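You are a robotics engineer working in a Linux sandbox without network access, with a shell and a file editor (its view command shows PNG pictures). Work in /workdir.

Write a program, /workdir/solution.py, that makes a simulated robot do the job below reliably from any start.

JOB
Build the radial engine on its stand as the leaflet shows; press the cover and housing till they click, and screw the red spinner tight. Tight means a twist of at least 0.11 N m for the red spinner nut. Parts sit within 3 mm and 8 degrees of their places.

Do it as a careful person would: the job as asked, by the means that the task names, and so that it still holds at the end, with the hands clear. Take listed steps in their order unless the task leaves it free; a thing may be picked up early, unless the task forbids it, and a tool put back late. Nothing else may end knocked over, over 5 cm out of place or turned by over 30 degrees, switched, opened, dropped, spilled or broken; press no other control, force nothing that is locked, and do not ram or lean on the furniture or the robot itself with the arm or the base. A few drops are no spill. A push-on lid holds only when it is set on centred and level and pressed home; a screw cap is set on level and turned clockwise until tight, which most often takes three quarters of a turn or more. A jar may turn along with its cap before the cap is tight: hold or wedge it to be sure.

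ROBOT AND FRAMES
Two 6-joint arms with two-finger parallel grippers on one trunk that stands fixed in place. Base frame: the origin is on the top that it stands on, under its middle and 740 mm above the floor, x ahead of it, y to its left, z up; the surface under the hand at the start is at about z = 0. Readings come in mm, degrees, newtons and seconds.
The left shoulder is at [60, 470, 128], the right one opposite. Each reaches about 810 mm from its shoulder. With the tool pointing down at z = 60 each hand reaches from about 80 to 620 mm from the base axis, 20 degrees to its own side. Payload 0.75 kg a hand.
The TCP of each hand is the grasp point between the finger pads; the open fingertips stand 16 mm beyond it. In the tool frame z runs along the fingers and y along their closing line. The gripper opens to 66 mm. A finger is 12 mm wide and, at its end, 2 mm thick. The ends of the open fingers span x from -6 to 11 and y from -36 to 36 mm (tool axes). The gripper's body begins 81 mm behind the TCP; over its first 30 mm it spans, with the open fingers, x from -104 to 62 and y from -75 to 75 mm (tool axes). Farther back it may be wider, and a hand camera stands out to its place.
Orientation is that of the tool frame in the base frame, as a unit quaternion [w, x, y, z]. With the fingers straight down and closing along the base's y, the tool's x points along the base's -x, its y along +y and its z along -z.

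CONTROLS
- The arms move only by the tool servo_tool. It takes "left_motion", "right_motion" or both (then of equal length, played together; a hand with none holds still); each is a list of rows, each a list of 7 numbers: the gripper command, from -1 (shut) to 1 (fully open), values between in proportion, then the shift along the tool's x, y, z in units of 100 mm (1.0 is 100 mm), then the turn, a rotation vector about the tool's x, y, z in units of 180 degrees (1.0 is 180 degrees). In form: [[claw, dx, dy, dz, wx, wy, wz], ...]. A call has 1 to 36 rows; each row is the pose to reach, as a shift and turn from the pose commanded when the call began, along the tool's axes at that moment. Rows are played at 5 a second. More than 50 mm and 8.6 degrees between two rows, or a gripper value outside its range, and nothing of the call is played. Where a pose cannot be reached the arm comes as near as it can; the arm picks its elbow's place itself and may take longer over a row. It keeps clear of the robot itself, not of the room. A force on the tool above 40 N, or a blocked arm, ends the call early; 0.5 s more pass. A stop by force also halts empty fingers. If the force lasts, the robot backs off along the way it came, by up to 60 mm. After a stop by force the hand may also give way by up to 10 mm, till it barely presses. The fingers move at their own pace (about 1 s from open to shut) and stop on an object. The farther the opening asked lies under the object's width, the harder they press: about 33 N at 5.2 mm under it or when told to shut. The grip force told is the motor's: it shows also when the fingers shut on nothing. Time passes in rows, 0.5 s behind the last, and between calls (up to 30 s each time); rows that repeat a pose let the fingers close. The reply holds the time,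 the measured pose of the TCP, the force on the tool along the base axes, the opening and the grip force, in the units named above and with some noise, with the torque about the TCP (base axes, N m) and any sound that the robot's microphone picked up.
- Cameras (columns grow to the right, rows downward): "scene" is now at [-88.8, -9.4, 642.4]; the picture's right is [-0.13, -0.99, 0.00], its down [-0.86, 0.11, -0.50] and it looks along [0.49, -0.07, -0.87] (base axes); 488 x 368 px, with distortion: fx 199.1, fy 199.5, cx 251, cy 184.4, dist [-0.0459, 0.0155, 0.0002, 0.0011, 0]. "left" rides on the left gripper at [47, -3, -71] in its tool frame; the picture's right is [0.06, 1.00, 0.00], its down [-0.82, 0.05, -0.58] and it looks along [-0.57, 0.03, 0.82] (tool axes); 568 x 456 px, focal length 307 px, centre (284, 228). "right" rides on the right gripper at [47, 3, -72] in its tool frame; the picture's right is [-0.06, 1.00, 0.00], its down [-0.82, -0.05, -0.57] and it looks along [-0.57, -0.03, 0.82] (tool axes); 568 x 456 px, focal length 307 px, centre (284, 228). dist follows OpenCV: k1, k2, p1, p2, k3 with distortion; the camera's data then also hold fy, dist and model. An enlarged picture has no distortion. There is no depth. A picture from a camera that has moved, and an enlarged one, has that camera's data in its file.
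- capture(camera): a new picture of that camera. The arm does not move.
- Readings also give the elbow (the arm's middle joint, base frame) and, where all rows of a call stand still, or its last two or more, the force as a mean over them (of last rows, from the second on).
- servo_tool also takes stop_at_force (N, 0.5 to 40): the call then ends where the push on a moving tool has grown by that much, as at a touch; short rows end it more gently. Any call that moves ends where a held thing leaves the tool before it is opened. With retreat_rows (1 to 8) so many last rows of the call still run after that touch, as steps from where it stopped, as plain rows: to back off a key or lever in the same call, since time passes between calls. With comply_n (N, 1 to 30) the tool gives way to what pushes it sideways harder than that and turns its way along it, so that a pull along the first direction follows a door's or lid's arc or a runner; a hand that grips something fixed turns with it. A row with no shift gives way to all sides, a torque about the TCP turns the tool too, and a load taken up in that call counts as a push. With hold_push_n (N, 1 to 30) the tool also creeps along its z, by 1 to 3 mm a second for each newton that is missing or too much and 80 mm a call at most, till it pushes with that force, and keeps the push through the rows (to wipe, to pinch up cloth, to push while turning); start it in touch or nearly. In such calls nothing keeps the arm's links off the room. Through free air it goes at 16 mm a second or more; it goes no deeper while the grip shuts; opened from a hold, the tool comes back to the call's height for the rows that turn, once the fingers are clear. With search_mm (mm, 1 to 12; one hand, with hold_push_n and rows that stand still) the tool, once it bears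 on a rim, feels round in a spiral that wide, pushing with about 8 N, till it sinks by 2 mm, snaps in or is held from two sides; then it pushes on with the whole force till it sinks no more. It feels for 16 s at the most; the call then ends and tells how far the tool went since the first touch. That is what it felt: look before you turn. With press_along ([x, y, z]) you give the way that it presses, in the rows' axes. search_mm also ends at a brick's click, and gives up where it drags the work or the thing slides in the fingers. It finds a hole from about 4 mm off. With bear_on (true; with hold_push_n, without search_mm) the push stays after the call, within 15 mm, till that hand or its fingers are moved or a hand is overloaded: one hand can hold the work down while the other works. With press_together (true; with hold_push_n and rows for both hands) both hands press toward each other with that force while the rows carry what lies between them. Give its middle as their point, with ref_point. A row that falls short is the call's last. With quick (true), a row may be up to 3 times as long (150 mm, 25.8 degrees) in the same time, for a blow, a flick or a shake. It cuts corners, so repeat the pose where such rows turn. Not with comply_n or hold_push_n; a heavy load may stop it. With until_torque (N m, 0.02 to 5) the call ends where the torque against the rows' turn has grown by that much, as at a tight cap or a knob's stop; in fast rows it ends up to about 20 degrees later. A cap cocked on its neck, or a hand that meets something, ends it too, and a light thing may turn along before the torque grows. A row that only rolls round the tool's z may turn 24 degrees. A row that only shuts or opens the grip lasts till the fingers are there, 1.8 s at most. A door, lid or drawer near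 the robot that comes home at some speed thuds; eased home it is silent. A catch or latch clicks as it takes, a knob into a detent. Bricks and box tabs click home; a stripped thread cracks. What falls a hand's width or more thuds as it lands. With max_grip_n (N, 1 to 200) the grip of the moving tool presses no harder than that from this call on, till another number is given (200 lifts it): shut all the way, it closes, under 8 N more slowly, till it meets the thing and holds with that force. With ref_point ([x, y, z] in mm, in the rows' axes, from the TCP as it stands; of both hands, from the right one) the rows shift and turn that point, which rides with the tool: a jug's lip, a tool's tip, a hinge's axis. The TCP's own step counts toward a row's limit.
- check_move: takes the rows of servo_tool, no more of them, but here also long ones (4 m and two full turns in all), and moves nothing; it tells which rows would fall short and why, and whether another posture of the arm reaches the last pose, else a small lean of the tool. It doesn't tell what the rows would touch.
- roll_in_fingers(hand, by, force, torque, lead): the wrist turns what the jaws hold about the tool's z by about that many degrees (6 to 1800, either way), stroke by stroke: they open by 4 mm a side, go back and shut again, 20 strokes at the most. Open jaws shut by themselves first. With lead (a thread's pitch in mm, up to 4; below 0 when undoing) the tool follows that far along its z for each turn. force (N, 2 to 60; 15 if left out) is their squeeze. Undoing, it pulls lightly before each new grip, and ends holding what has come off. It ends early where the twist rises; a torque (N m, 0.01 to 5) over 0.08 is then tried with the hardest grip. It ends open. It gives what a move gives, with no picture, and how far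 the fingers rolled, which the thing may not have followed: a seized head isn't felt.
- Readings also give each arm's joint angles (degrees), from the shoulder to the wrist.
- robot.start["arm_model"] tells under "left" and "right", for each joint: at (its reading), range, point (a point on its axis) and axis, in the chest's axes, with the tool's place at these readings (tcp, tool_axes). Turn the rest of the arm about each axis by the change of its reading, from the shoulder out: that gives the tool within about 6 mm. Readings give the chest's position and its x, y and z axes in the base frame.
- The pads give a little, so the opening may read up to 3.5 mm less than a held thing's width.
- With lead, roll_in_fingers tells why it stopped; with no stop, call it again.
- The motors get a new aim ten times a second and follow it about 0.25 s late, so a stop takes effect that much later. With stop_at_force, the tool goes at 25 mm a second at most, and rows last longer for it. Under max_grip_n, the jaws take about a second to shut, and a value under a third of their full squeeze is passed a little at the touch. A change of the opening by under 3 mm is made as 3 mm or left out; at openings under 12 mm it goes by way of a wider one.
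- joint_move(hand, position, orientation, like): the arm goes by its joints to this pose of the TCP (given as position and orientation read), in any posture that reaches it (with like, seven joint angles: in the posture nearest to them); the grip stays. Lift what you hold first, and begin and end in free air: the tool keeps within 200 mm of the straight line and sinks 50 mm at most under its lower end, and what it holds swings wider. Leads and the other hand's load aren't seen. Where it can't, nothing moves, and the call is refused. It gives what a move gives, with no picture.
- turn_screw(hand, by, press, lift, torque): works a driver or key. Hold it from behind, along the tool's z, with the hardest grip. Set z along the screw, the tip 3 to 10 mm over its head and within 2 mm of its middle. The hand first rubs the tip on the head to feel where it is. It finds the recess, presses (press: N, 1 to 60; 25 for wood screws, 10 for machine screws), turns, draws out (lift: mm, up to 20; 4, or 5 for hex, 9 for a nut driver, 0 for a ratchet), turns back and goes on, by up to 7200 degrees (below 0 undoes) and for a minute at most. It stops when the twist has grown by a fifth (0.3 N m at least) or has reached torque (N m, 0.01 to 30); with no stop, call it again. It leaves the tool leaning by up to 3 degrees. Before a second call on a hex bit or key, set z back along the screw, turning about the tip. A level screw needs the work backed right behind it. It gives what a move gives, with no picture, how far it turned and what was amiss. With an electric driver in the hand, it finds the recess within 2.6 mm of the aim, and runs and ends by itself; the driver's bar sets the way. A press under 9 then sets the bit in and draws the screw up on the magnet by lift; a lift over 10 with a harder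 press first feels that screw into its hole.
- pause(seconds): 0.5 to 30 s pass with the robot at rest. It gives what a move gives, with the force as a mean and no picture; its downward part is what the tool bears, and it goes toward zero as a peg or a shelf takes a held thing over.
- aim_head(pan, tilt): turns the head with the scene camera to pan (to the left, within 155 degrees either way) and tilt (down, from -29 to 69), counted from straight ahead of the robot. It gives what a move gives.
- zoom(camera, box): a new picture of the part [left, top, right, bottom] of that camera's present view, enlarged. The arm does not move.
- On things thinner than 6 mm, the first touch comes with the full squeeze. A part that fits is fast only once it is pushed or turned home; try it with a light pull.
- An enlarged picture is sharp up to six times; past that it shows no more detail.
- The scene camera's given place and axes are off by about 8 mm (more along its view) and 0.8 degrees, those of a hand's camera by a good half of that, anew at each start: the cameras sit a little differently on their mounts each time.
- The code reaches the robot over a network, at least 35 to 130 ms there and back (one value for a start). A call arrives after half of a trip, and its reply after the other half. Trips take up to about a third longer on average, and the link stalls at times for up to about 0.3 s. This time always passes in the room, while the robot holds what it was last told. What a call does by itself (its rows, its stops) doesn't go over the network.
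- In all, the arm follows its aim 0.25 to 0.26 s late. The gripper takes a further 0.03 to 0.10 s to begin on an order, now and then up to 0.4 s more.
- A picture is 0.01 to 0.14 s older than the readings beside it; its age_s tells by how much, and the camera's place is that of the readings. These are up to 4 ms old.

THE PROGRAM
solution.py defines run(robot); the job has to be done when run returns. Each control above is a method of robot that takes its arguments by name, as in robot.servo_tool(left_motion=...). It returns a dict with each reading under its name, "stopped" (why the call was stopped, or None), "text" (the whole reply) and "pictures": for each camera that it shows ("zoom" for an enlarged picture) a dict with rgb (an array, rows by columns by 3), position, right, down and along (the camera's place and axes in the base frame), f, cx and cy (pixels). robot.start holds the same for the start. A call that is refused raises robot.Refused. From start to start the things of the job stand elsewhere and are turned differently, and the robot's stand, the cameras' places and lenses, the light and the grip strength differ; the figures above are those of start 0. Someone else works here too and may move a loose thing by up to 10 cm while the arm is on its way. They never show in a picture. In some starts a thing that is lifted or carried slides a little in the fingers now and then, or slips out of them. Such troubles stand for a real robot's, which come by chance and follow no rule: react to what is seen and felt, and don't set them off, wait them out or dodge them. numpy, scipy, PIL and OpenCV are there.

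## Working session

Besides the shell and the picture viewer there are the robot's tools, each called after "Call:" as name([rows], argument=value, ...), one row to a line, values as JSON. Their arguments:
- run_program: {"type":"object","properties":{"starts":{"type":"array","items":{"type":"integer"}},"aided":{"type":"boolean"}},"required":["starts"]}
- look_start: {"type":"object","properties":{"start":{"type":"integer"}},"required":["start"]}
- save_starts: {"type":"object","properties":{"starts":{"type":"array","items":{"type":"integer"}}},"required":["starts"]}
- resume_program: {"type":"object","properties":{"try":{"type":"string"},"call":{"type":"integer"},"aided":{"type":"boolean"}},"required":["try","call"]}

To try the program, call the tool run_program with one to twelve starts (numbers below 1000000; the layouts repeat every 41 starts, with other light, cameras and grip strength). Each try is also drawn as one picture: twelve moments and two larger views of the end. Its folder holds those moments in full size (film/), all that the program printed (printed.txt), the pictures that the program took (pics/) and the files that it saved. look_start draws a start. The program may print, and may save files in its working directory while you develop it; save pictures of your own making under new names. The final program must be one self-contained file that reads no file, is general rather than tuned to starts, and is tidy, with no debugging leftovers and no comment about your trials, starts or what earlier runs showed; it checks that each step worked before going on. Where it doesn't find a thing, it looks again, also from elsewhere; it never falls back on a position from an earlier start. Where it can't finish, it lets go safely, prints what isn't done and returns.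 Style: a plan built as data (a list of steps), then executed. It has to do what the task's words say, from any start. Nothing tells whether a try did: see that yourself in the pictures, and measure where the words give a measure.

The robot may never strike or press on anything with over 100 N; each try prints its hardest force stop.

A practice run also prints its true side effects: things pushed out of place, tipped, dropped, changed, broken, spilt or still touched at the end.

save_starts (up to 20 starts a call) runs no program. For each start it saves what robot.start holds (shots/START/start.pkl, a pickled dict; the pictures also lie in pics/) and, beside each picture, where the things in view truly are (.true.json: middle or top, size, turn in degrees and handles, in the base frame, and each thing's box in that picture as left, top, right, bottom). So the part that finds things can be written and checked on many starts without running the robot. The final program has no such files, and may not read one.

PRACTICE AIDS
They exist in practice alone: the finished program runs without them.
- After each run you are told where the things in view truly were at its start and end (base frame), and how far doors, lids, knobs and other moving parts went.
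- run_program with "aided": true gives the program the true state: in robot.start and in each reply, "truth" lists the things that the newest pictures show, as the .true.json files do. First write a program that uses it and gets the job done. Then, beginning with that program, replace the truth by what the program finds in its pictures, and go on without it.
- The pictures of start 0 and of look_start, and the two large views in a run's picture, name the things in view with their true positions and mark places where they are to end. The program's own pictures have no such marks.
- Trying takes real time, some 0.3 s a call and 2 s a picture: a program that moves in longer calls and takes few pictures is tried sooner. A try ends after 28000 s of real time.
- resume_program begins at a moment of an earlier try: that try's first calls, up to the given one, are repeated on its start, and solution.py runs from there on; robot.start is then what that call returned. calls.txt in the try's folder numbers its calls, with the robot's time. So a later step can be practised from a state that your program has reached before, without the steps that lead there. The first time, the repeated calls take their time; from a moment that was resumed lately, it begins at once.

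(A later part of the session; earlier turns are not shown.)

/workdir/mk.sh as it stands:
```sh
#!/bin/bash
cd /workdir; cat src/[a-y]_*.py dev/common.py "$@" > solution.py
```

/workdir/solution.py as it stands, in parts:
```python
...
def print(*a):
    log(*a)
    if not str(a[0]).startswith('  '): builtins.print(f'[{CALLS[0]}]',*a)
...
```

```bash
cd /workdir && sed -n 1,290p src/h_job.py
```

```text
# ---------------------------------------------------------------- the job

AWKWARD = 16    # a cost above which a part is put down somewhere handier first
TIGHT = .115    # N m that the spinner has to take, in three strokes


class Job:
    """What is known of the bench, and the steps of the work."""

    def __init__(self, robot):
        self.robot = robot
        self.arms = [Arm(robot, side) for side in ('left', 'right')]
        self.busy = list(self.arms)
        self.stand = self.scene_mount = self.aimed_at = self.chosen = None
        self.tilts = cycle((56, 52, 60))
        self.loose, self.fitted, self.doubted, self.shunned = [], [], [], []
        self.remodel()

    def remodel(self):
        """Puts the model of the engine together; parts that can turn or rise only hide things."""
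        self.engine = STAND
        for part in self.fitted:
            shape = part.kind.plain.at(part.pose)
            self.engine += shape if part.kind in (CYLINDER, COVER, HOUSING) else shape.blind()
        self.engine_points = self.engine.points()

    def on_engine(self, kind):
        return [part for part in self.fitted if part.kind is kind]

    def free_seats(self, kind):
        return [seat for seat in kind.seats if all(apart(seat, part.pose) > 5 for part in self.on_engine(kind))]

    def missing(self, kind):
        return len(kind.seats) - sum(part.kind is kind for part in self.loose + self.fitted)

    def latched(self):
        return sum(arm.heard['snap'] + arm.heard['click'] - arm.heard['pop'] for arm in self.arms)

    # ------------------------------------------------------------ getting about

    def travel(self, arm, T):
        """Goes to a pose, high enough on the way for the hand and its load to clear everything."""
        self.park(but=arm)
        self.busy = [arm]
        goal, miss = arm.joints_for(T)
        if miss > 14:
            raise Trouble(f'the {arm.side} arm does not reach there')
        postures = np.linspace(arm.q, goal, 16)
        path = arm.tips(postures)
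        reach, drop = (arm.load.kind.radius, arm.load.kind.hold[2] + 3) if arm.load else (0, 0)
        need = np.full(len(path), 95.)
        if self.stand is not None:
            points = apply(self.stand, self.engine_points)
            distance = np.linalg.norm(points[:, :2] - path[:, None, :2, 3], axis=2)
            above = np.select([distance < 55 + reach, distance < 160], [28, -20], -999)
            need = np.maximum(need, (points[:, 2] + above).max(1))
        need = np.max([need, np.r_[need[1:], 0], np.r_[0, need[:-1]]], 0) + drop
        path[:, 2, 3] = np.maximum(path[:, 2, 3], need)
        if not arm.follow([*arm.joints_for(path, postures)[0], postures[-1]]):
            raise Trouble(f'the {arm.side} arm stopped on its way')

    def park(self, but=None):
        for arm in [arm for arm in self.busy if arm is not but]:
            self.busy = [arm]
            arm.relax()
            self.travel(arm, shift(260, 600 * arm.sign, 260) @ turn('z', 180 + 30 * arm.sign) @ DOWN)
            self.busy = []

    def home_in(self, arm, T, tolerance=1.5):
        """Repeats the stroke to a pose, and corrects it, until it ends close enough."""
        for count in range(1, 6):
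            arm.trim += arm.stroke(arm.joints_for(T, arm.q)[0]) * max(1 / count, .5)
            arm.trim = np.clip(arm.trim, SAG - 2, SAG + 2)
            if apart(arm.tips(), T) < tolerance:
                break

    # ------------------------------------------------------------ looking

    def collect(self, picture, cover):
        """Adds the loose parts in a picture to those that are known."""
        cover += (self.engine + LEAFLET).at(inv(picture.camera) @ self.stand)
        for kind in KINDS:
            if self.missing(kind) > 0:
                known = sum((part.seen_from(picture.camera) for part in self.loose), cover)
                self.loose += find_parts(picture, kind, known)[:self.missing(kind)]

    def survey(self):
        """Looks over the bench with the scene camera. The stand, level on the board, shows how that camera sits."""
        self.park()
        picture = panorama(self.robot, next(self.tilts))
        if self.stand is None:
            seen = find_stand(picture)
            self.stand = levelled(picture.camera @ seen, 0)
            self.scene_mount = inv(picture.camera) @ self.stand @ inv(seen)
        picture.camera = picture.camera @ self.scene_mount
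        rough = picture.sweep(self.engine, inv(picture.camera) @ levelled(self.stand, 0), range(-21, 22, 3), 110, blur=5)[1]
        share, seen = match([picture], self.engine, rough, (2, 2, 5, 1, 1, 2), (20, 20, 20, 2, 2, 9))
        if share > FAIR:
            self.stand = levelled(picture.camera @ seen, 0)
        self.loose = []
        self.collect(picture, sum((part.seen_from(picture.camera) for part in self.doubted[-1:]), NOTHING))

    def hunt(self):
        """Looks with the hand cameras for parts that are still missing."""
        spots = [(x, side * y, 0) for x, y in ((120, 60), (-90, 110), (100, 330), (-140, 330)) for side in (1, -1)]
        for spot in [part.middle() for part in self.doubted[-1:]] + list(apply(self.stand, spots)):
            if all(self.missing(kind) <= 0 for kind in KINDS):
                break
            arm = self.arms[int(spot[1] < self.stand[1, 3])]
            self.travel(arm, arm.viewpoint(spot, 250))
            picture = arm.look()[0]
            picture.camera = arm.camera()
            self.collect(picture, arm.own_fingers())
        self.doubted = []

    def calibrate(self, side):
        """Finds out how the hand's camera sits, and how the readings are off, from several views of the stand."""
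        arm = next(arm for arm in self.arms if arm.side == side)
        self.travel(arm, shift(270, 250 * arm.sign, 170) @ turn('z', 180 - 45 * arm.sign) @ DOWN)
        pictures, shape, given = arm.look((apply(arm.tips(), [0, 0, -5]), 32)), fingers(arm.width), inv(arm.mount)
        seen = pictures[0].search(shape, given, (6, 4, 6, .4, .4, .4), blurs=(13, 13, 9, 9, 5, 5, 3, 3))[1]
        arm.rough_mount = arm.mount = inv(refine(pictures, shape, seen, (6, 6, 6, .4, .4, .4), prior=given)[1])
        arm.sightings = []
        for distance, way, slant in ((230, 0, 10), (220, -80, 0), (200, -140, 0), (200, 0, 30), (190, 40, 10), (220, 100, 0)):
            self.travel(arm, arm.viewpoint(apply(self.stand, [0, 0, 55]), distance, way * arm.sign, slant))
            pictures, cover = arm.look(), arm.own_fingers()
            seen = pictures[0].slide(STAND, inv(arm.camera()) @ self.stand, 70, cover, 5)[1]
            share, seen = match(pictures, STAND, seen, (3, 3, 6, 3, 3, 4), (20, 20, 20, 9, 9, 9), cover)
            if share > FAIR:
                arm.calibrate(seen, self.stand)
        if len(arm.sightings) < 4:
            raise Trouble(f'the {side} hand does not see the stand')

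    def sight(self, arm, pictures, kind, T, spread, enough=FAIR):
        """Where a part is that is thought to be near T, or None."""
        cover = arm.own_fingers() + self.engine.at(inv(arm.camera()) @ self.stand)
        give = 9, 9, 9, 5, 5, 9
        share, seen = match(pictures, kind.shape, inv(arm.camera()) @ T, spread, give, cover)
        if kind is GEAR and share > POOR:
            share, seen = find_lean(pictures, kind.shape, seen, kind.height, give, cover)
        return arm.camera() @ seen if share > enough else None

    def locate(self, arm, part):
        """Takes a close look at a loose part."""
        kind = part.kind
        angles = {1: (-7, 0, 7, 173, 180, 187), 2: (-6, -3, 0, 3, 6), 4: range(0, 90, 6)}.get(kind.ways, (-8, 0, 8))
        for way in (None, 50):
            if way is not None:
                self.travel(arm, arm.viewpoint(part.middle(), 160, way))
            pictures, given = arm.look((part.middle(), min(kind.radius, 50) + 20)), inv(arm.camera()) @ part.pose
            rough = arm.camera() @ pictures[0].sweep(kind.shape, given, angles, 42, arm.own_fingers())[1]
            found = self.sight(arm, pictures, kind, rough, (2, 2, 3, *kind.rock, 7))
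            if found is not None:
                part.pose = found
                return
        self.doubted.append(part)
        raise Trouble(f'the {kind.name} is not where it was')

    def see_load(self, arm, pictures):
        """Brings the pose of the part in the fingers up to date."""
        kind = arm.load.kind
        if not arm.holding():
            raise Trouble(f'the {kind.name} is not in the fingers')
        found = self.sight(arm, pictures, kind, arm.carried(), (2, 1.5, 2, 3, 5, 4), POOR)
        if found is None:
            raise Trouble(f'the {kind.name} is not held properly')
        arm.load.pose = inv(arm.tips()) @ found

    def see_engine(self, arm, pictures, *others):
        """Brings the pose of the stand up to date, as this arm sees it; other parts may be in the way."""
        cover = arm.own_fingers() + sum((part.seen_from(arm.camera()) for part in others), NOTHING)
        given, spread, give = inv(arm.camera()) @ levelled(self.stand, 0), (2, 2, 2, .7, .7, 1), (5, 5, 3, .5, .5, 3)
        share, seen = match(pictures, self.engine, given, spread, give, cover, tries=3)
        if share < FAIR:
            given = inv(arm.camera()) @ levelled(arm.camera() @ pictures[0].sweep(
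                self.engine, given, range(-12, 13, 3), 70, cover, 5)[1], 0)
            share, seen = max((share, seen), match(pictures, self.engine, given, spread, give, cover), key=first)
        if share < POOR:
            raise Trouble('the stand cannot be made out')
        self.stand = arm.camera() @ seen

    def see_both(self, arm, seat):
        """Looks at the load and at the engine under it. Fitted parts have play, so its mate has the last word."""
        kind = arm.load.kind
        pictures = arm.look((apply(arm.carried(), np.add(kind.key, [0, 0, 4])), 28 if kind.radius < 35 else 60))
        self.see_load(arm, pictures)
        self.see_engine(arm, pictures, Part(kind, arm.carried()))
        if kind.mate:
            mate, given, give = Shape(self.engine.tris, kind.mate.edges), inv(arm.camera()) @ self.stand, (2, 2, 2, .5, .5, 3)
            cover = arm.own_fingers() + arm.load.seen_from(arm.mount)
            self.stand = arm.camera() @ match(pictures, mate, given, (.6, .6, .6, .4, .4, 1), give, cover, tries=2)[1]

    def see_seat(self, arm, kind, seat):
        """The pose of a part that is in its place or near it, in the stand's frame, or None."""
        pictures = arm.look((apply(self.stand @ seat, kind.middle), min(kind.radius, 50) + 15))
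        self.see_engine(arm, pictures, Part(kind, self.stand @ seat))
        found = self.sight(arm, pictures, kind, self.stand @ seat, (1, 1, 2, 2, 2, 3))
        return None if found is None else inv(self.stand) @ found

    def see_propeller(self, arm):
        """By how much the propeller on the engine is turned out of its place."""
        pictures, part = arm.look(), self.on_engine(PROPELLER)[0]
        self.fitted.remove(part)
        self.remodel()
        try:
            self.see_engine(arm, pictures, Part(PROPELLER, self.stand @ part.pose))
            rough = pictures[0].sweep(PROPELLER.shape, inv(arm.camera()) @ self.stand @ part.pose,
                                      range(0, 180, 2), 3, arm.own_fingers())[1]
            found = self.sight(arm, pictures, PROPELLER, arm.camera() @ rough, (1, 1, 1, 1, 1, 2))
            if found is None:
                raise Trouble('the propeller cannot be made out')
            part.pose = up(part.pose[2, 3]) @ turn('z', heading(inv(self.stand) @ found))
        finally:
            self.fitted.append(part)
            self.remodel()
        return (heading(inv(PROPELLER.seats[0]) @ part.pose) + 90) % 180 - 90

    # ------------------------------------------------------------ choosing

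    def obstacles(self, but=None):
        return np.concatenate([apply(self.stand, self.engine_points), apply(self.stand, BACKDROP)]
                              + [part.points() for part in self.loose if part is not but])

    def pick_costs(self, arm, kind, wanted, obstacles):
        """How awkward it is to take a part, or to put it down, with the fingertips at these poses."""
        at = off_the_board(wanted, kind.width + 12)
        return (arm.strain(at) + arm.strain(up(50) @ at) + np.linalg.norm((at - wanted)[:, :3, 3], axis=1) ** 2 / 4
                + shortfall(clearance(at, obstacles, kind.width, kind.width + 10), 5) + (lean(at @ DOWN) / 25) ** 2)

    def seat_costs(self, arm, kind, at, points=None):
        """How awkward it is to fit a part with the fingertips at these poses."""
        points = self.engine_points if points is None else points
        room = clearance(at, apply(self.stand, points), kind.width, kind.width + 3)
        outside = np.linalg.norm((at @ arm.mount - self.stand)[:, :2, 3], axis=1)
        return (arm.strain(at) + arm.strain(up(kind.depth + 18) @ at) / 2 + shortfall(room, 2.5) + 4 * shortfall(room, 0)
                + (lean(at @ DOWN) / max(*kind.tilts, 1.3)) ** 2 + np.minimum(outside / 80, 1.3) ** 4)

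    def costs(self, kind, parts, seats):
        """The costs of picking (by part, arm and grasp) and of fitting (by place, arm and grasp)."""
        picks = [[self.pick_costs(arm, kind, part.grasps(), self.obstacles(but=part)) for arm in self.arms] for part in parts]
        places = [[self.seat_costs(arm, kind, self.stand @ seat @ kind.grasps).reshape(kind.ways, -1).min(0)
                   for arm in self.arms] for seat in seats]
        return np.array(picks), np.tile(places, kind.ways)

    def choose(self, kind, parts, seats, kept=None):
        """The part to take next, its place, and the arm and grasp for it."""
        picks, places = self.costs(kind, parts, seats)
        costs = picks[:, None] + np.minimum(places, AWKWARD + np.minimum(places, 50) / 25)
        for a, g in [way for other, way in self.shunned if other is kind]:
            costs[..., a, :] += 1
            costs[..., a, g] += 3
        if kept:
            costs[..., kept[0], kept[1]] -= 2
        best = costs.min((2, 3))
        i, j = min(zip(*linear_sum_assignment(np.minimum(best, 30))), key=lambda pair: best[pair])
        way = np.unravel_index(costs[i, j].argmin(), costs[i, j].shape)
        if picks[i][way] > 100:
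            raise Trouble(f'no hand gets at the {kind.name}')
        return parts[i], seats[j], way

    def parking_place(self, arm):
        """A free place on the board where this arm can put its load down, and from where it is easy to fit."""
        kind, obstacles, found = arm.load.kind, self.obstacles(), []
        spins = np.array([turn('z', a) for a in range(0, 360, 20)])
        for x, y in [(x, y) for y in (90, -90, 140, -140, 190, -190, 0, 240, -240, 300, -300) for x in (-130, -70, -10, 50)]:
            poses = levelled(self.stand, BOARD) @ shift(x, y, 0) @ spins
            costs = self.pick_costs(arm, kind, poses @ inv(arm.load.pose), obstacles)
            for k in np.argsort(costs)[:2 if kind.ways < 4 else 1]:
                gap = cKDTree(obstacles[:, :2]).query(apply(poses[k], kind.points)[:, :2])[0].min()
                if gap > 12 and costs[k] < 50:
                    picks, places = self.costs(kind, [Part(kind, poses[k])], self.free_seats(kind))
                    found.append((costs[k] + 2 * (picks + places).min() + 100 / gap, poses[k]))
            if found and min(found, key=first)[0] < AWKWARD:
                break
        if not found:
            raise Trouble(f'there is no place to put the {kind.name} down')
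        return min(found, key=first)[1]

    # ------------------------------------------------------------ handling

    def pick(self, kind):
        """Takes a loose part and lifts it; gives the arm, and the place that it is meant for."""
        parts = [part for part in self.loose if part.kind is kind]
        if not parts:
            raise Trouble(f'no loose {kind.name} is in sight')
        part, seat, way = self.choose(kind, parts, self.free_seats(kind))
        for _ in range(3):
            arm, grasp, kept = self.arms[way[0]], part.grasps()[way[1]], way
            room = clearance(grasp, self.obstacles(but=part), kind.width, kind.width)
            arm.opening = kind.width + np.clip(2 * room - 8, 8, 18)
```

```bash
cd /workdir && sed -n 290,570p src/h_job.py; cat dev/common.py dev/x_yaw.py
```

```text
            arm.opening = kind.width + np.clip(2 * room - 8, 8, 18)
            self.travel(arm, up(50) @ grasp)
            self.locate(arm, part)
            way = self.choose(kind, [part], [seat], kept)[2]
            if way == kept and np.abs(untwist(inv(grasp) @ part.grasps()[way[1]])).max() < 9:
                break
        self.chosen = kind, kept
        at = off_the_board(part.grasps()[kept[1]], arm.opening)
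        self.home_in(arm, up(max(kind.height - kind.hold[2], 12) + 4) @ at)
        arm.step(at)
        x, y, z = (inv(arm.tips()) @ at)[:3, 3]
        if max(np.hypot(x, y), z) > 5:
            raise Trouble(f'the fingers do not get round the {kind.name}')
        arm.load = Part(kind, inv(arm.tips()) @ part.pose)
        self.loose.remove(part)
        arm.grip(0)
        arm.rise(12)
        arm.step(up(55) @ at)
        self.see_load(arm, arm.look((apply(arm.carried(), kind.middle), min(kind.radius, 50) + 8)))
        return arm, seat

    def let_go(self, arm):
        """Opens the fingers a little and draws them up out of the way."""
        arm.relax()
        arm.grip(max(arm.opening, arm.width + 10))
        arm.load = None
        for _ in range(2):
            arm.rise(22)

    def put_down(self, arm):
        """Sets the load on the board, which rights it if it has turned far in the fingers."""
        held = arm.load.pose
        righting = max(lean(DOWN @ held) - 32, 0) * unit(np.cross(held[:3, 2], [0, 0, -1]))
        arm.load.pose = twist(np.r_[0, 0, 0, righting]) @ held
        place, kind = self.parking_place(arm), arm.load.kind
        at = place @ inv(arm.load.pose)
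        self.travel(arm, up(35) @ at)
        self.home_in(arm, up(8) @ at, 2)
        arm.sink(arm.carried()[2, 3] - BOARD + 1.5)
        self.loose.append(Part(kind, levelled(arm.carried(), BOARD)))
        self.let_go(arm)

    def line_up(self, arm, goal):
        """Stops the fingertips just above a pose, so that sinking brings the load onto the mouth of its place."""
        kind, mouth, aside = arm.load.kind, goal @ arm.load.pose, np.zeros(3)
        for count in range(12):
            missing = arm.stroke(arm.swung(arm.joints_for(shift(*aside) @ goal, arm.q)[0], goal[2, 3] + 4))
            landing = arm.tips(arm.swung(arm.q, goal[2, 3])) @ arm.load.pose
            off = (apply(landing, kind.key) - apply(mouth, kind.key)) * [1, 1, 0]
            if np.linalg.norm(off) < kind.slack * (1 + count / 10):
                break
            if count:
                aside -= .5 * off
            else:
                arm.trim += .7 * missing

    def off_seat(self, arm, seat):
        """How far the load is from its place, sideways and upward."""
        key = arm.load.kind.key
        x, y, z = apply(inv(self.stand @ seat) @ arm.carried(), key) - key
        return np.hypot(x, y), z

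    def lies_true(self, arm, seat, aside, tilt):
        """Looks whether the load is in line with its place, within so many mm and degrees."""
        self.see_both(arm, seat)
        return self.off_seat(arm, seat)[0] < aside and lean(inv(self.stand) @ arm.carried()) < tilt

    def slides_home(self, arm, seat):
        """Follows the load down into its place, if it has slipped in; tells whether it got there."""
        kind = arm.load.kind
        entered, way = kind.depth - min(2.2, .2 * kind.depth), kind.depth - kind.proud
        if self.off_seat(arm, seat)[1] > entered:
            return False
        if not self.lies_true(arm, seat, 2.2, 8) or self.off_seat(arm, seat)[1] > entered + .5:
            return False
        for beyond, left in ((1.5, 0), (3.5, .4), (6, .6)):
            arm.step(up(kind.proud - beyond) @ self.stand @ seat @ inv(arm.load.pose))
            if not self.lies_true(arm, seat, 2.2, 8) or self.off_seat(arm, seat)[1] > kind.proud + .75 * way:
                return False
            if self.off_seat(arm, seat)[1] < kind.proud + max(1.6, left * way):
                return True
        return False

    def takes_thread(self, arm, seat):
        """Turns the spinner onto the stud, if it sits well on it. From then on it is not to be lifted."""
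        if not self.lies_true(arm, seat, 1.5, 6):
            return False
        arm.load = None
        arm.roll(arm.room_to_roll(), 10, hold_push_n=6, until_torque=.2)
        return True

    def insert(self, arm, seat, limit):
        """Lowers the load onto the mouth of its place, again and again, until it goes in."""
        kind = arm.load.kind
        goes_in = self.takes_thread if kind is SPINNER else self.slides_home

        def over_seat(height, aside=(0, 0)):
            if self.seat_costs(arm, kind, (self.stand @ seat @ inv(arm.load.pose))[None])[0] > limit:
                raise Trouble(f'the {kind.name} has turned in the fingers')
            return self.stand @ seat @ shift(*aside, kind.depth + height) @ inv(arm.load.pose)

        for attempt in range(10):
            if kind is SPINNER:
                seats = self.stand @ seat @ kind.turns
                wound = arm.spin * arm.joints_for(seats @ inv(arm.load.pose))[0][:, 5]
                seat = seat @ kind.turns[np.abs(wound + 145).argmin()]
            if attempt == 0 or kind is SPINNER:
                self.travel(arm, over_seat(25))
            self.home_in(arm, over_seat(10))
            self.see_both(arm, seat)
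            spiral = turn('z', 137 * attempt)[:2, 0] * .9 * kind.slack * np.sqrt(max(attempt - 1, 0))
            self.line_up(arm, over_seat(0, spiral))
            arm.sink(self.off_seat(arm, seat)[1] - kind.depth + 4)
            if goes_in(arm, seat):
                return seat
            arm.rise(kind.depth + 6 - self.off_seat(arm, seat)[1])
        raise Trouble(f'the {kind.name} does not find its way in')

    # ------------------------------------------------------------ the steps

    def fit(self, kind, count):
        """Sees to it that so many parts of a kind are in their places."""
        for patience in (1, 1.3, 1.7, 2.2):
            if len(self.on_engine(kind)) >= count:
                return
            arm, seat = self.pick(kind)
            seats = np.array([other @ spin for other in self.free_seats(kind) for spin in kind.turns])
            costs = self.seat_costs(arm, kind, self.stand @ seats @ inv(arm.load.pose))
            costs -= 4 * (np.linalg.norm((seats - seat)[:, :3, 3], axis=1) < 1)
            if costs.min() > patience * AWKWARD:
                self.put_down(arm)
                continue
            self.aimed_at = Part(kind, seats[costs.argmin()])
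            seat = self.insert(arm, self.aimed_at.pose, (patience + .6) * AWKWARD)
            self.let_go(arm)
            if not self.check(arm, kind, seat):
                raise Trouble(f'the {kind.name} has not stayed in its place')
        if len(self.on_engine(kind)) < count:
            raise Trouble(f'the {kind.name} is not in its place')

    def check(self, arm, kind, seat):
        """Tells whether a part is in its place or near it, and notes it as fitted or as loose."""
        self.chosen = None
        for way in (None, 0, 70):
            if way is not None:
                self.travel(arm, arm.viewpoint(apply(self.stand @ seat, kind.middle), 170, way, 10))
            found = self.see_seat(arm, kind, seat)
            if found is None:
                continue
            off, self.aimed_at = inv(seat) @ found, None
            if kind is SPINNER or np.hypot(*off[:2, 3]) < 2.5 and off[2, 3] < kind.proud + 2.8 and lean(off) < 7:
                self.fitted.append(Part(kind, seat))
                self.remodel()
                return True
        if found is not None:
            self.loose.append(Part(kind, self.stand @ found))
        return found is not None

    def reach_round(self, part, grasps, opening):
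        """Brings open fingers down round a part of the engine, in the handiest of these ways; gives the arm."""
        others = sum((p.kind.plain.at(p.pose) for p in self.fitted if p is not part), STAND).points()
        costs = np.array([self.seat_costs(arm, part.kind, self.stand @ part.pose @ grasps, others) for arm in self.arms])
        a, g = np.unravel_index((costs - [[arm in self.busy] for arm in self.arms]).argmin(), costs.shape)
        arm, top = self.arms[a], self.engine_points[:, 2].max()
        arm.opening = opening
        self.travel(arm, levelled(self.stand, top + 30 - (part.pose @ grasps[g])[2, 3]) @ part.pose @ grasps[g])
        self.see_engine(arm, arm.look())
        self.home_in(arm, up(12) @ self.stand @ part.pose @ grasps[g])
        arm.step(self.stand @ part.pose @ grasps[g])
        return arm

    def press(self, kind):
        """Presses on a part with both fingertips, a little harder each time, until every catch so far has clicked."""
        catches = sum(part.kind.proud > 0 for part in self.fitted)
        if self.latched() < catches:
            arm = self.reach_round(self.on_engine(kind)[0], kind.grasps, kind.width + 12)
            for force in (10, 16, 22, 27, 30, 30):
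                arm.push(force)
                if self.latched() >= catches:
                    break
            self.let_go(arm)
        if self.latched() < catches:
            raise Trouble(f'the {kind.name} has not clicked')

    def regrip(self, arm, height):
        """Winds the open hand back and takes the spinner anew; gives the friction in the wrist."""
        seat, frictions = self.on_engine(SPINNER)[0].pose, []
        arm.grip(SPINNER.width + 20)
        for part in (3, 2, 1):
            arm.roll(arm.room_to_roll(-1) / part, 22)
            frictions.append(abs(arm.torque))
        at = self.stand @ seat @ up(height) @ SPINNER.grasps[0]
        at = at @ inv(TIPS) @ turn('z', heading(inv(at) @ arm.tips())) @ TIPS
        if apart(arm.tips(), at) > 1.6:
            self.home_in(arm, at)
        arm.grip(0)
        if not arm.holding(SPINNER):
            raise Trouble('the fingers have missed the spinner')
        return frictions

    def spinner_height(self, arm, guess):
        """How far the spinner still is above its place."""
        part = self.on_engine(SPINNER)[0]
        self.fitted.remove(part)
        self.remodel()
        try:
            found = self.see_seat(arm, SPINNER, part.pose @ up(guess))
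        finally:
            self.fitted.append(part)
            self.remodel()
        if found is None:
            raise Trouble('the spinner cannot be made out')
        return found[2, 3] - part.pose[2, 3]

    def screw(self):
        """Runs the spinner down and turns it tight; a push all the while keeps the catches shut."""
        arm = self.reach_round(self.on_engine(SPINNER)[0], up(4) @ SPINNER.grasps, SPINNER.width + 20)
        height, frictions, twists = self.spinner_height(arm, 4), [], []
        for _ in range(8):
            if height < .45:
                break
            frictions += self.regrip(arm, height)
            arm.roll(min(arm.room_to_roll(), height * 290), 12, hold_push_n=5, until_torque=.13)
            arm.relax()
            arm.grip(SPINNER.width + 20)
            height = self.spinner_height(arm, max(height - 1.1, 0))
        for _ in range(4):
            frictions += self.regrip(arm, 1)
            arm.push(9)
            start = arm.tips()[2, 3]
            while arm.room_to_roll() > 25 and arm.tips()[2, 3] > start - 3:
                free = arm.roll(25, 3.2, hold_push_n=9, until_torque=.3)
                twists.append(abs(arm.torque) - np.median(frictions) if free else .3)
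                if np.clip(np.array(twists) // TIGHT, 0, 2).sum() >= 3:
                    print(f'The spinner took {sorted(twists)[-2]:.2f} N m.')
                    return self.let_go(arm)
            arm.relax()
        raise Trouble('the spinner does not get tight')

    def square_propeller(self):
        """Turns the propeller back into its place, if it has turned along with the spinner."""
        seat = PROPELLER.seats[0]
        blades = np.array([turn('z', side) @ shift(72, 0, -3) @ turn('z', way) @ turn('y', tilt) @ DOWN
                           for side in (0, 180) for way in (0, 180) for tilt in (-15, 0, 15)])
        for count in range(5):
            arm = (self.busy or self.arms)[0]
            self.travel(arm, arm.viewpoint(apply(self.stand, seat[:3, 3]), 210, 0, 5))
            angle = self.see_propeller(arm)
            if abs(angle) < 3.5 + count / 2:
                return
            if count < 4:
                step = np.clip(angle, -45, 45) + np.sign(angle) * (4 + count / 2)
                arm = self.reach_round(self.on_engine(PROPELLER)[0], blades, 46)
                start = inv(self.stand) @ arm.tips()
                arc = self.stand @ np.array([turn('z', a) @ start for a in np.linspace(0, -step, 6)[1:]])
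                arm.follow(arm.joints_for(arc, np.tile(arm.q, (5, 1)))[0], pace=10)
                arm.grip(26)
                self.let_go(arm)
        raise Trouble('the propeller does not stay in its place')

    def recover(self):
        """Frees the hands after a step has gone wrong, and looks afresh."""
        self.shunned += [self.chosen] if self.chosen else []
        self.chosen = None
        for arm in list(self.busy):
            arm.relax()
            if arm.load and arm.holding():
                arm.rise(30)
                self.put_down(arm)
            else:
                self.let_go(arm)
        self.survey()
        if self.aimed_at and self.missing(self.aimed_at.kind) > 0:
            self.check(self.arms[0], self.aimed_at.kind, self.aimed_at.pose)
        if all(arm.sightings for arm in self.arms):
            self.hunt()


import pickle,time,os,sys,functools,json,builtins,traceback
np.set_printoptions(precision=2,suppress=True,linewidth=200)
CALLS=[0]; LAST={}; CLOCK=[0.]; QUIET=['detect','verify','find_parts']; LOG=[]
def log(*a):
    if not LOG: LOG.append(open('log.txt','w'))
    builtins.print(f'[{CALLS[0]}]',*a,file=LOG[0],flush=True)
def print(*a):
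    log(*a)
    if not str(a[0]).startswith('  '): builtins.print(f'[{CALLS[0]}]',*a)
def draw(pic,shape,T,cover=None,scale=1,col=(0,255,0),im=None,gamma=.7):
    if im is None:
        im=cv2.resize(pic.rgb,None,fx=scale,fy=scale,interpolation=cv2.INTER_CUBIC); im=(255*(im/255.)**gamma).astype(np.uint8)
    if shape is None: return im
    P,D=pic.outline(shape,T,cover,gap=5/scale)
    for u in pic.project(apply(T,P))*scale: cv2.circle(im,(int(u[0]*8-4),int(u[1]*8-4)),4,col,-1,cv2.LINE_AA,3)
    return im
def _name(shape):
    for k in KINDS:
        if shape is k.shape: return k.name
    return 'stand'
_match=match
def match(pictures,shape,T,spread,give,cover=None,*a,**k):
    share,T1=_match(pictures,shape,T,spread,give,cover,*a,**k)
    who=sys._getframe(1).f_code.co_name
    if who=='sight': who=sys._getframe(2).f_code.co_name
    if who not in QUIET and pictures[0].size[0]<1000:
        log(f'      {who} {_name(shape)} {share:.2f}')
        if LAST.get('pic') is not pictures[0]: LAST.update(pic=pictures[0],ims=[draw(p,None,None) for p in pictures],n=0)
        for p,im in zip(pictures,LAST['ims']): draw(p,shape,T1,cover,1,((0,255,0),(255,0,255),(0,255,255))[LAST['n']%3],im)
        LAST['n']+=1; cv2.imwrite(f'd{CALLS[0]:04d}.jpg',np.hstack([cv2.resize(i,tuple(pictures[0].size)) for i in LAST['ims']])[:,:,::-1],[1,80])
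    return share,T1
class Spy:
    def __init__(s,robot): s.r=robot; s.start=robot.start; s.Refused=robot.Refused; s.truth=robot.start.get('truth')
    def __getattr__(s,n):
        def call(**k):
            CALLS[0]+=1
            try: rep=getattr(s.r,n)(**k)
            except s.Refused as e:
                log('REFUSED',n,e); raise
            CLOCK[0]=rep.get('t',CLOCK[0])
            if rep.get('truth') and n=='capture': s.truth=rep['truth']
            odd=[l for l in rep['text'].split('\n') if l and not l.startswith(('left_','right_','chest','head','t:','left joints','right joints'))] if n not in('capture','zoom') else []
            if odd: log(f'   {n} SAYS',odd)
            return rep
        return call
def trace(cls,name,fmt=None):
    f=getattr(cls,name)
    @functools.wraps(f)
    def g(self,*a,**k):
        r=f(self,*a,**k); fmt(self,a,r); return r
    setattr(cls,name,g)
    for i,st in enumerate(PLAN):
        if st[1] is f: PLAN[i]=(st[0],g,*st[2:])
def force(arm): return np.array(arm.reply[arm.side+'_contact_force'])
trace(Arm,'grip',lambda arm,a,r: log('   grip',a,arm.width))
trace(Arm,'push',lambda arm,a,r: log('   push',a,arm.tips()[:3,3],force(arm)))
trace(Arm,'roll',lambda arm,a,r: log('   roll',a,r,arm.q[5].round(1),arm.torque,arm.tips()[2,3].round(1)))
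trace(Arm,'sink',lambda arm,a,r: log('   sink',np.round(a,1),force(arm),'load z',arm.carried()[2,3].round(1) if arm.load else ''))
trace(Job,'home_in',lambda j,a,r: log('   home_in',untwist(inv(a[1])@a[0].tips()),force(a[0])))
trace(Job,'choose',lambda j,a,r: log('  CHOOSE',a[0].name,untwist(r[0].pose),'seat',round(float(heading(r[1]))),j.arms[r[2][0]].side,'grasp',a[0].headings[r[2][1]//len(a[0].tilts)],a[0].tilts[r[2][1]%len(a[0].tilts)]))
trace(Job,'see_load',lambda j,a,r: log('   held',untwist(inv(a[0].load.pose)@DOWN),a[0].width))
def _rel(j,arm,seat):
    k=arm.load.kind; return untwist(inv(j.stand@seat@shift(*k.key))@arm.carried()@shift(*k.key))
trace(Job,'see_both',lambda j,a,r: log('   both: stand',untwist(j.stand),'rel',_rel(j,*a)))
trace(Job,'line_up',lambda j,a,r: log('   lined up',_rel(j,a[0],inv(j.stand)@a[1]@a[0].load.pose)))
trace(Job,'see_seat',lambda j,a,r: log('   seat',None if r is None else untwist(inv(a[2])@r)))
trace(Job,'see_propeller',lambda j,a,r: log('   propeller',r))
trace(Job,'put_down',lambda j,a,r: print('put down',j.loose[-1].kind.name,untwist(j.loose[-1].pose)))
def _arm(j,s): return j.arms[s=='right']
trace(Job,'calibrate',lambda j,a,r: log('   calibrated',a,_arm(j,a[0]).bias,_arm(j,a[0]).base,untwist(_arm(j,a[0]).mount@inv(_arm(j,a[0]).rough_mount))))
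_panorama=panorama
def panorama(robot,*a):
    p=_panorama(robot,*a); cv2.imwrite(f'pan{CALLS[0]:04d}.png',p.rgb[:,:,::-1])
    json.dump(dict(f=p.f,cx=p.centre[0],cy=p.centre[1],position=p.camera[:3,3].tolist(),right=p.camera[:3,0].tolist(),down=p.camera[:3,1].tolist(),along=p.camera[:3,2].tolist(),truth=robot.truth),open(f'pan{CALLS[0]:04d}.json','w'))
    return p
NAMES={'finned cylinder':CYLINDER,'planet gear':GEAR,'crankcase cover':COVER,'blue gear housing':HOUSING,'wooden propeller':PROPELLER,'red spinner nut':SPINNER}
def true_parts(truth):
    out=[]
    for t in truth:
        if t['name'] in NAMES:
            k=NAMES[t['name']]; out.append(Part(k,shift(*t['centre'])@turn('z',t['yaw'])@up(-t['size'][2]/2)))
    return out
def _found(j,a,r):
    T=true_parts(j.robot.truth or []); off=np.r_[j.stand[:2,3]-[370.3,15.1]]
    log('   found',{k.name:j.missing(k) for k in KINDS if j.missing(k)} or 'all','stand',untwist(j.stand))
    if j.fitted or len(j.loose)<15:
        for p in j.loose: log('      ',p.kind.name,untwist(p.pose).round(0))
        for t in j.robot.truth or []:
            if t['name'] in NAMES and (t['centre'][2]<40 or t['tilt']>5): log('       true',t['name'],t['centre'],t['size'],t['yaw'],'tilt',t['tilt'])
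trace(Job,'collect',_found)
def _flat(p): return p and (p.kind.name,p.pose)
def _part(x): return x and Part({k.name:k for k in KINDS}[x[0]],x[1])
def save(job,step):
    st={k:v for k,v in job.__dict__.items() if k not in('robot','arms','busy','loose','fitted','engine','engine_points','doubted','aimed_at','tilts','chosen','shunned')}
    arms=[{**{k:v for k,v in a.__dict__.items() if k not in('robot','reply')},'load':_flat(a.load)} for a in job.arms]
    pickle.dump((st,arms,[a.side for a in job.busy],[_flat(p) for p in job.loose],[_flat(p) for p in job.fitted],CALLS[0],step),open(f's_{CALLS[0]}.pkl','wb'))
def load(robot,path):
    st,arms,busy,loose,fitted,CALLS[0],step=pickle.load(open(path,'rb')); job=Job.__new__(Job); job.__dict__.update(st); job.robot=robot; job.arms=[]
    for d in arms:
        a=Arm.__new__(Arm); a.__dict__.update(d); a.robot=robot; a.reply=robot.start; a.load=_part(a.load); job.arms.append(a)
    job.busy=[_arm(job,s) for s in busy]; job.loose=[_part(x) for x in loose]; job.fitted=[_part(x) for x in fitted]
    job.doubted=[]; job.shunned=[]; job.aimed_at=job.chosen=None; job.tilts=cycle((56,52,60)); job.remodel(); return job,step
_succeeds=succeeds; T0=time.time(); RESUME=None; STOP=None
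class Halt(Exception): pass
def succeeds(job,action,*a):
    name=next((st[0] for st in PLAN if st[1] is action and tuple(st[2:])==a),action.__name__)
    if name==STOP: raise Halt
    save(job,name); log('STEP',name,'t',CLOCK[0],'real',round(time.time()-T0))
    r=_succeeds(job,action,*a)
    if not r: print('failed:',name)
    return r
_run=run; _Job=Job
def run(robot):
    robot=Spy(robot)
    if RESUME:
        job,step=load(robot,RESUME); names=[st[0] for st in PLAN]
        if step in names: del PLAN[:names.index(step)]
        _Job.__init__=lambda s,r: s.__dict__.update(job.__dict__)
    try: _run(robot)
    except Halt: pass
    except Exception: log(traceback.format_exc()); raise
    print('end t',CLOCK[0],'real',round(time.time()-T0))
def _yaws(robot):
    t=robot.capture(camera='left').get('truth') or []
    d={x['name'].split()[-1]:(x['yaw'],x['centre'][2]) for x in t if any(w in x['name'] for w in('spinner','housing','propeller','cover'))}
    rel=(d['nut'][0]-d['housing'][0])%360 if 'nut' in d and 'housing' in d else None
    log('      YAWS',d,'nut-housing',rel)
_roll=Arm.roll
def roll(arm,angle,pace,**k):
    r=_roll(arm,angle,pace,**k)
    if angle>0: _yaws(arm.robot)
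    return r
Arm.roll=roll
trace(Job,'see_propeller',lambda j,a,r: _yaws(j.robot))
```

```bash
cd /workdir && ./mk.sh dev/x_yaw.py && python3 -c "
import time;t=time.time()
import solution;print(time.time()-t)" && ls dev runs | head -150 && df -h . | tail -1
```

```text
0.39140748977661133
dev:
aid.py
an5.py
an5b.py
an5c.py
an5d.py
an5e.py
an8.py
an8b.py
an8c.py
an9.py
base.py
bundle.py
cal003.py
cams003.pkl
common.py
cyl.pkl
cyl.py
cyl2.pkl
d1.py
d2.py
d3.py
d4.py
e1.py
e2.py
e3.py
e4.py
e5.py
ed.py
fit2.py
fit3.py
fit_cyl.py
fit_cyl2.py
fit_fing.py
fit_more.py
fit_rest.py
fit_stand.py
fix_true.py
geo.py
gridcal.py
held.py
lib.py
locs.pkl
locs.py
locs2.py
locs3.py
mates.pkl
mates.py
mates2.py
mates3.py
mates4.py
mates5.py
mates_r.pkl
mont.py
old_e_arm.py
r1.py
r2.py
room.py
seats.pkl
seats.py
src_v1
stand.pkl
stop1.py
sumlog.py
t1.py
t2.py
t3.py
t4.py
t5.py
t_mount.py
tight.py
v1.py
v2.py
vis.py
x1.py
x10.py
x11.py
x12.py
x2.py
x3.py
x4.py
x5.py
x6.py
x7.py
x8.py
x9.py
x_lift.py
x_ramp.py
x_res.py
x_yaw.py

runs:
002_start0
003_start0
004_start0
004_start1
005_start10
006_start4
006_start5
007_start4
008_start4
009_start4
010_start4
011_start4
012_start0
013_start0
014_start0
015_start0
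016_start0
017_start0
017_start1
018_start0
018_start1
019_start2
020_start2
021_start2
022_start2
023_start2
024_start2
025_start2
026_start2
027_start2
028_start2
029_start2
030_start2
031_start2
032_start2
033_start41
033_start42
033_start44
033_start45
033_start46
033_start47
033_start48
033_start49
033_start50
033_start51
033_start52
033_start53
034_start13
034_start14
034_start15
034_start16
034_start17
034_start18
034_start19
035_start18
035_start41
035_start44
035_start49
/dev/vda        252G   11G   72G  13% /
```

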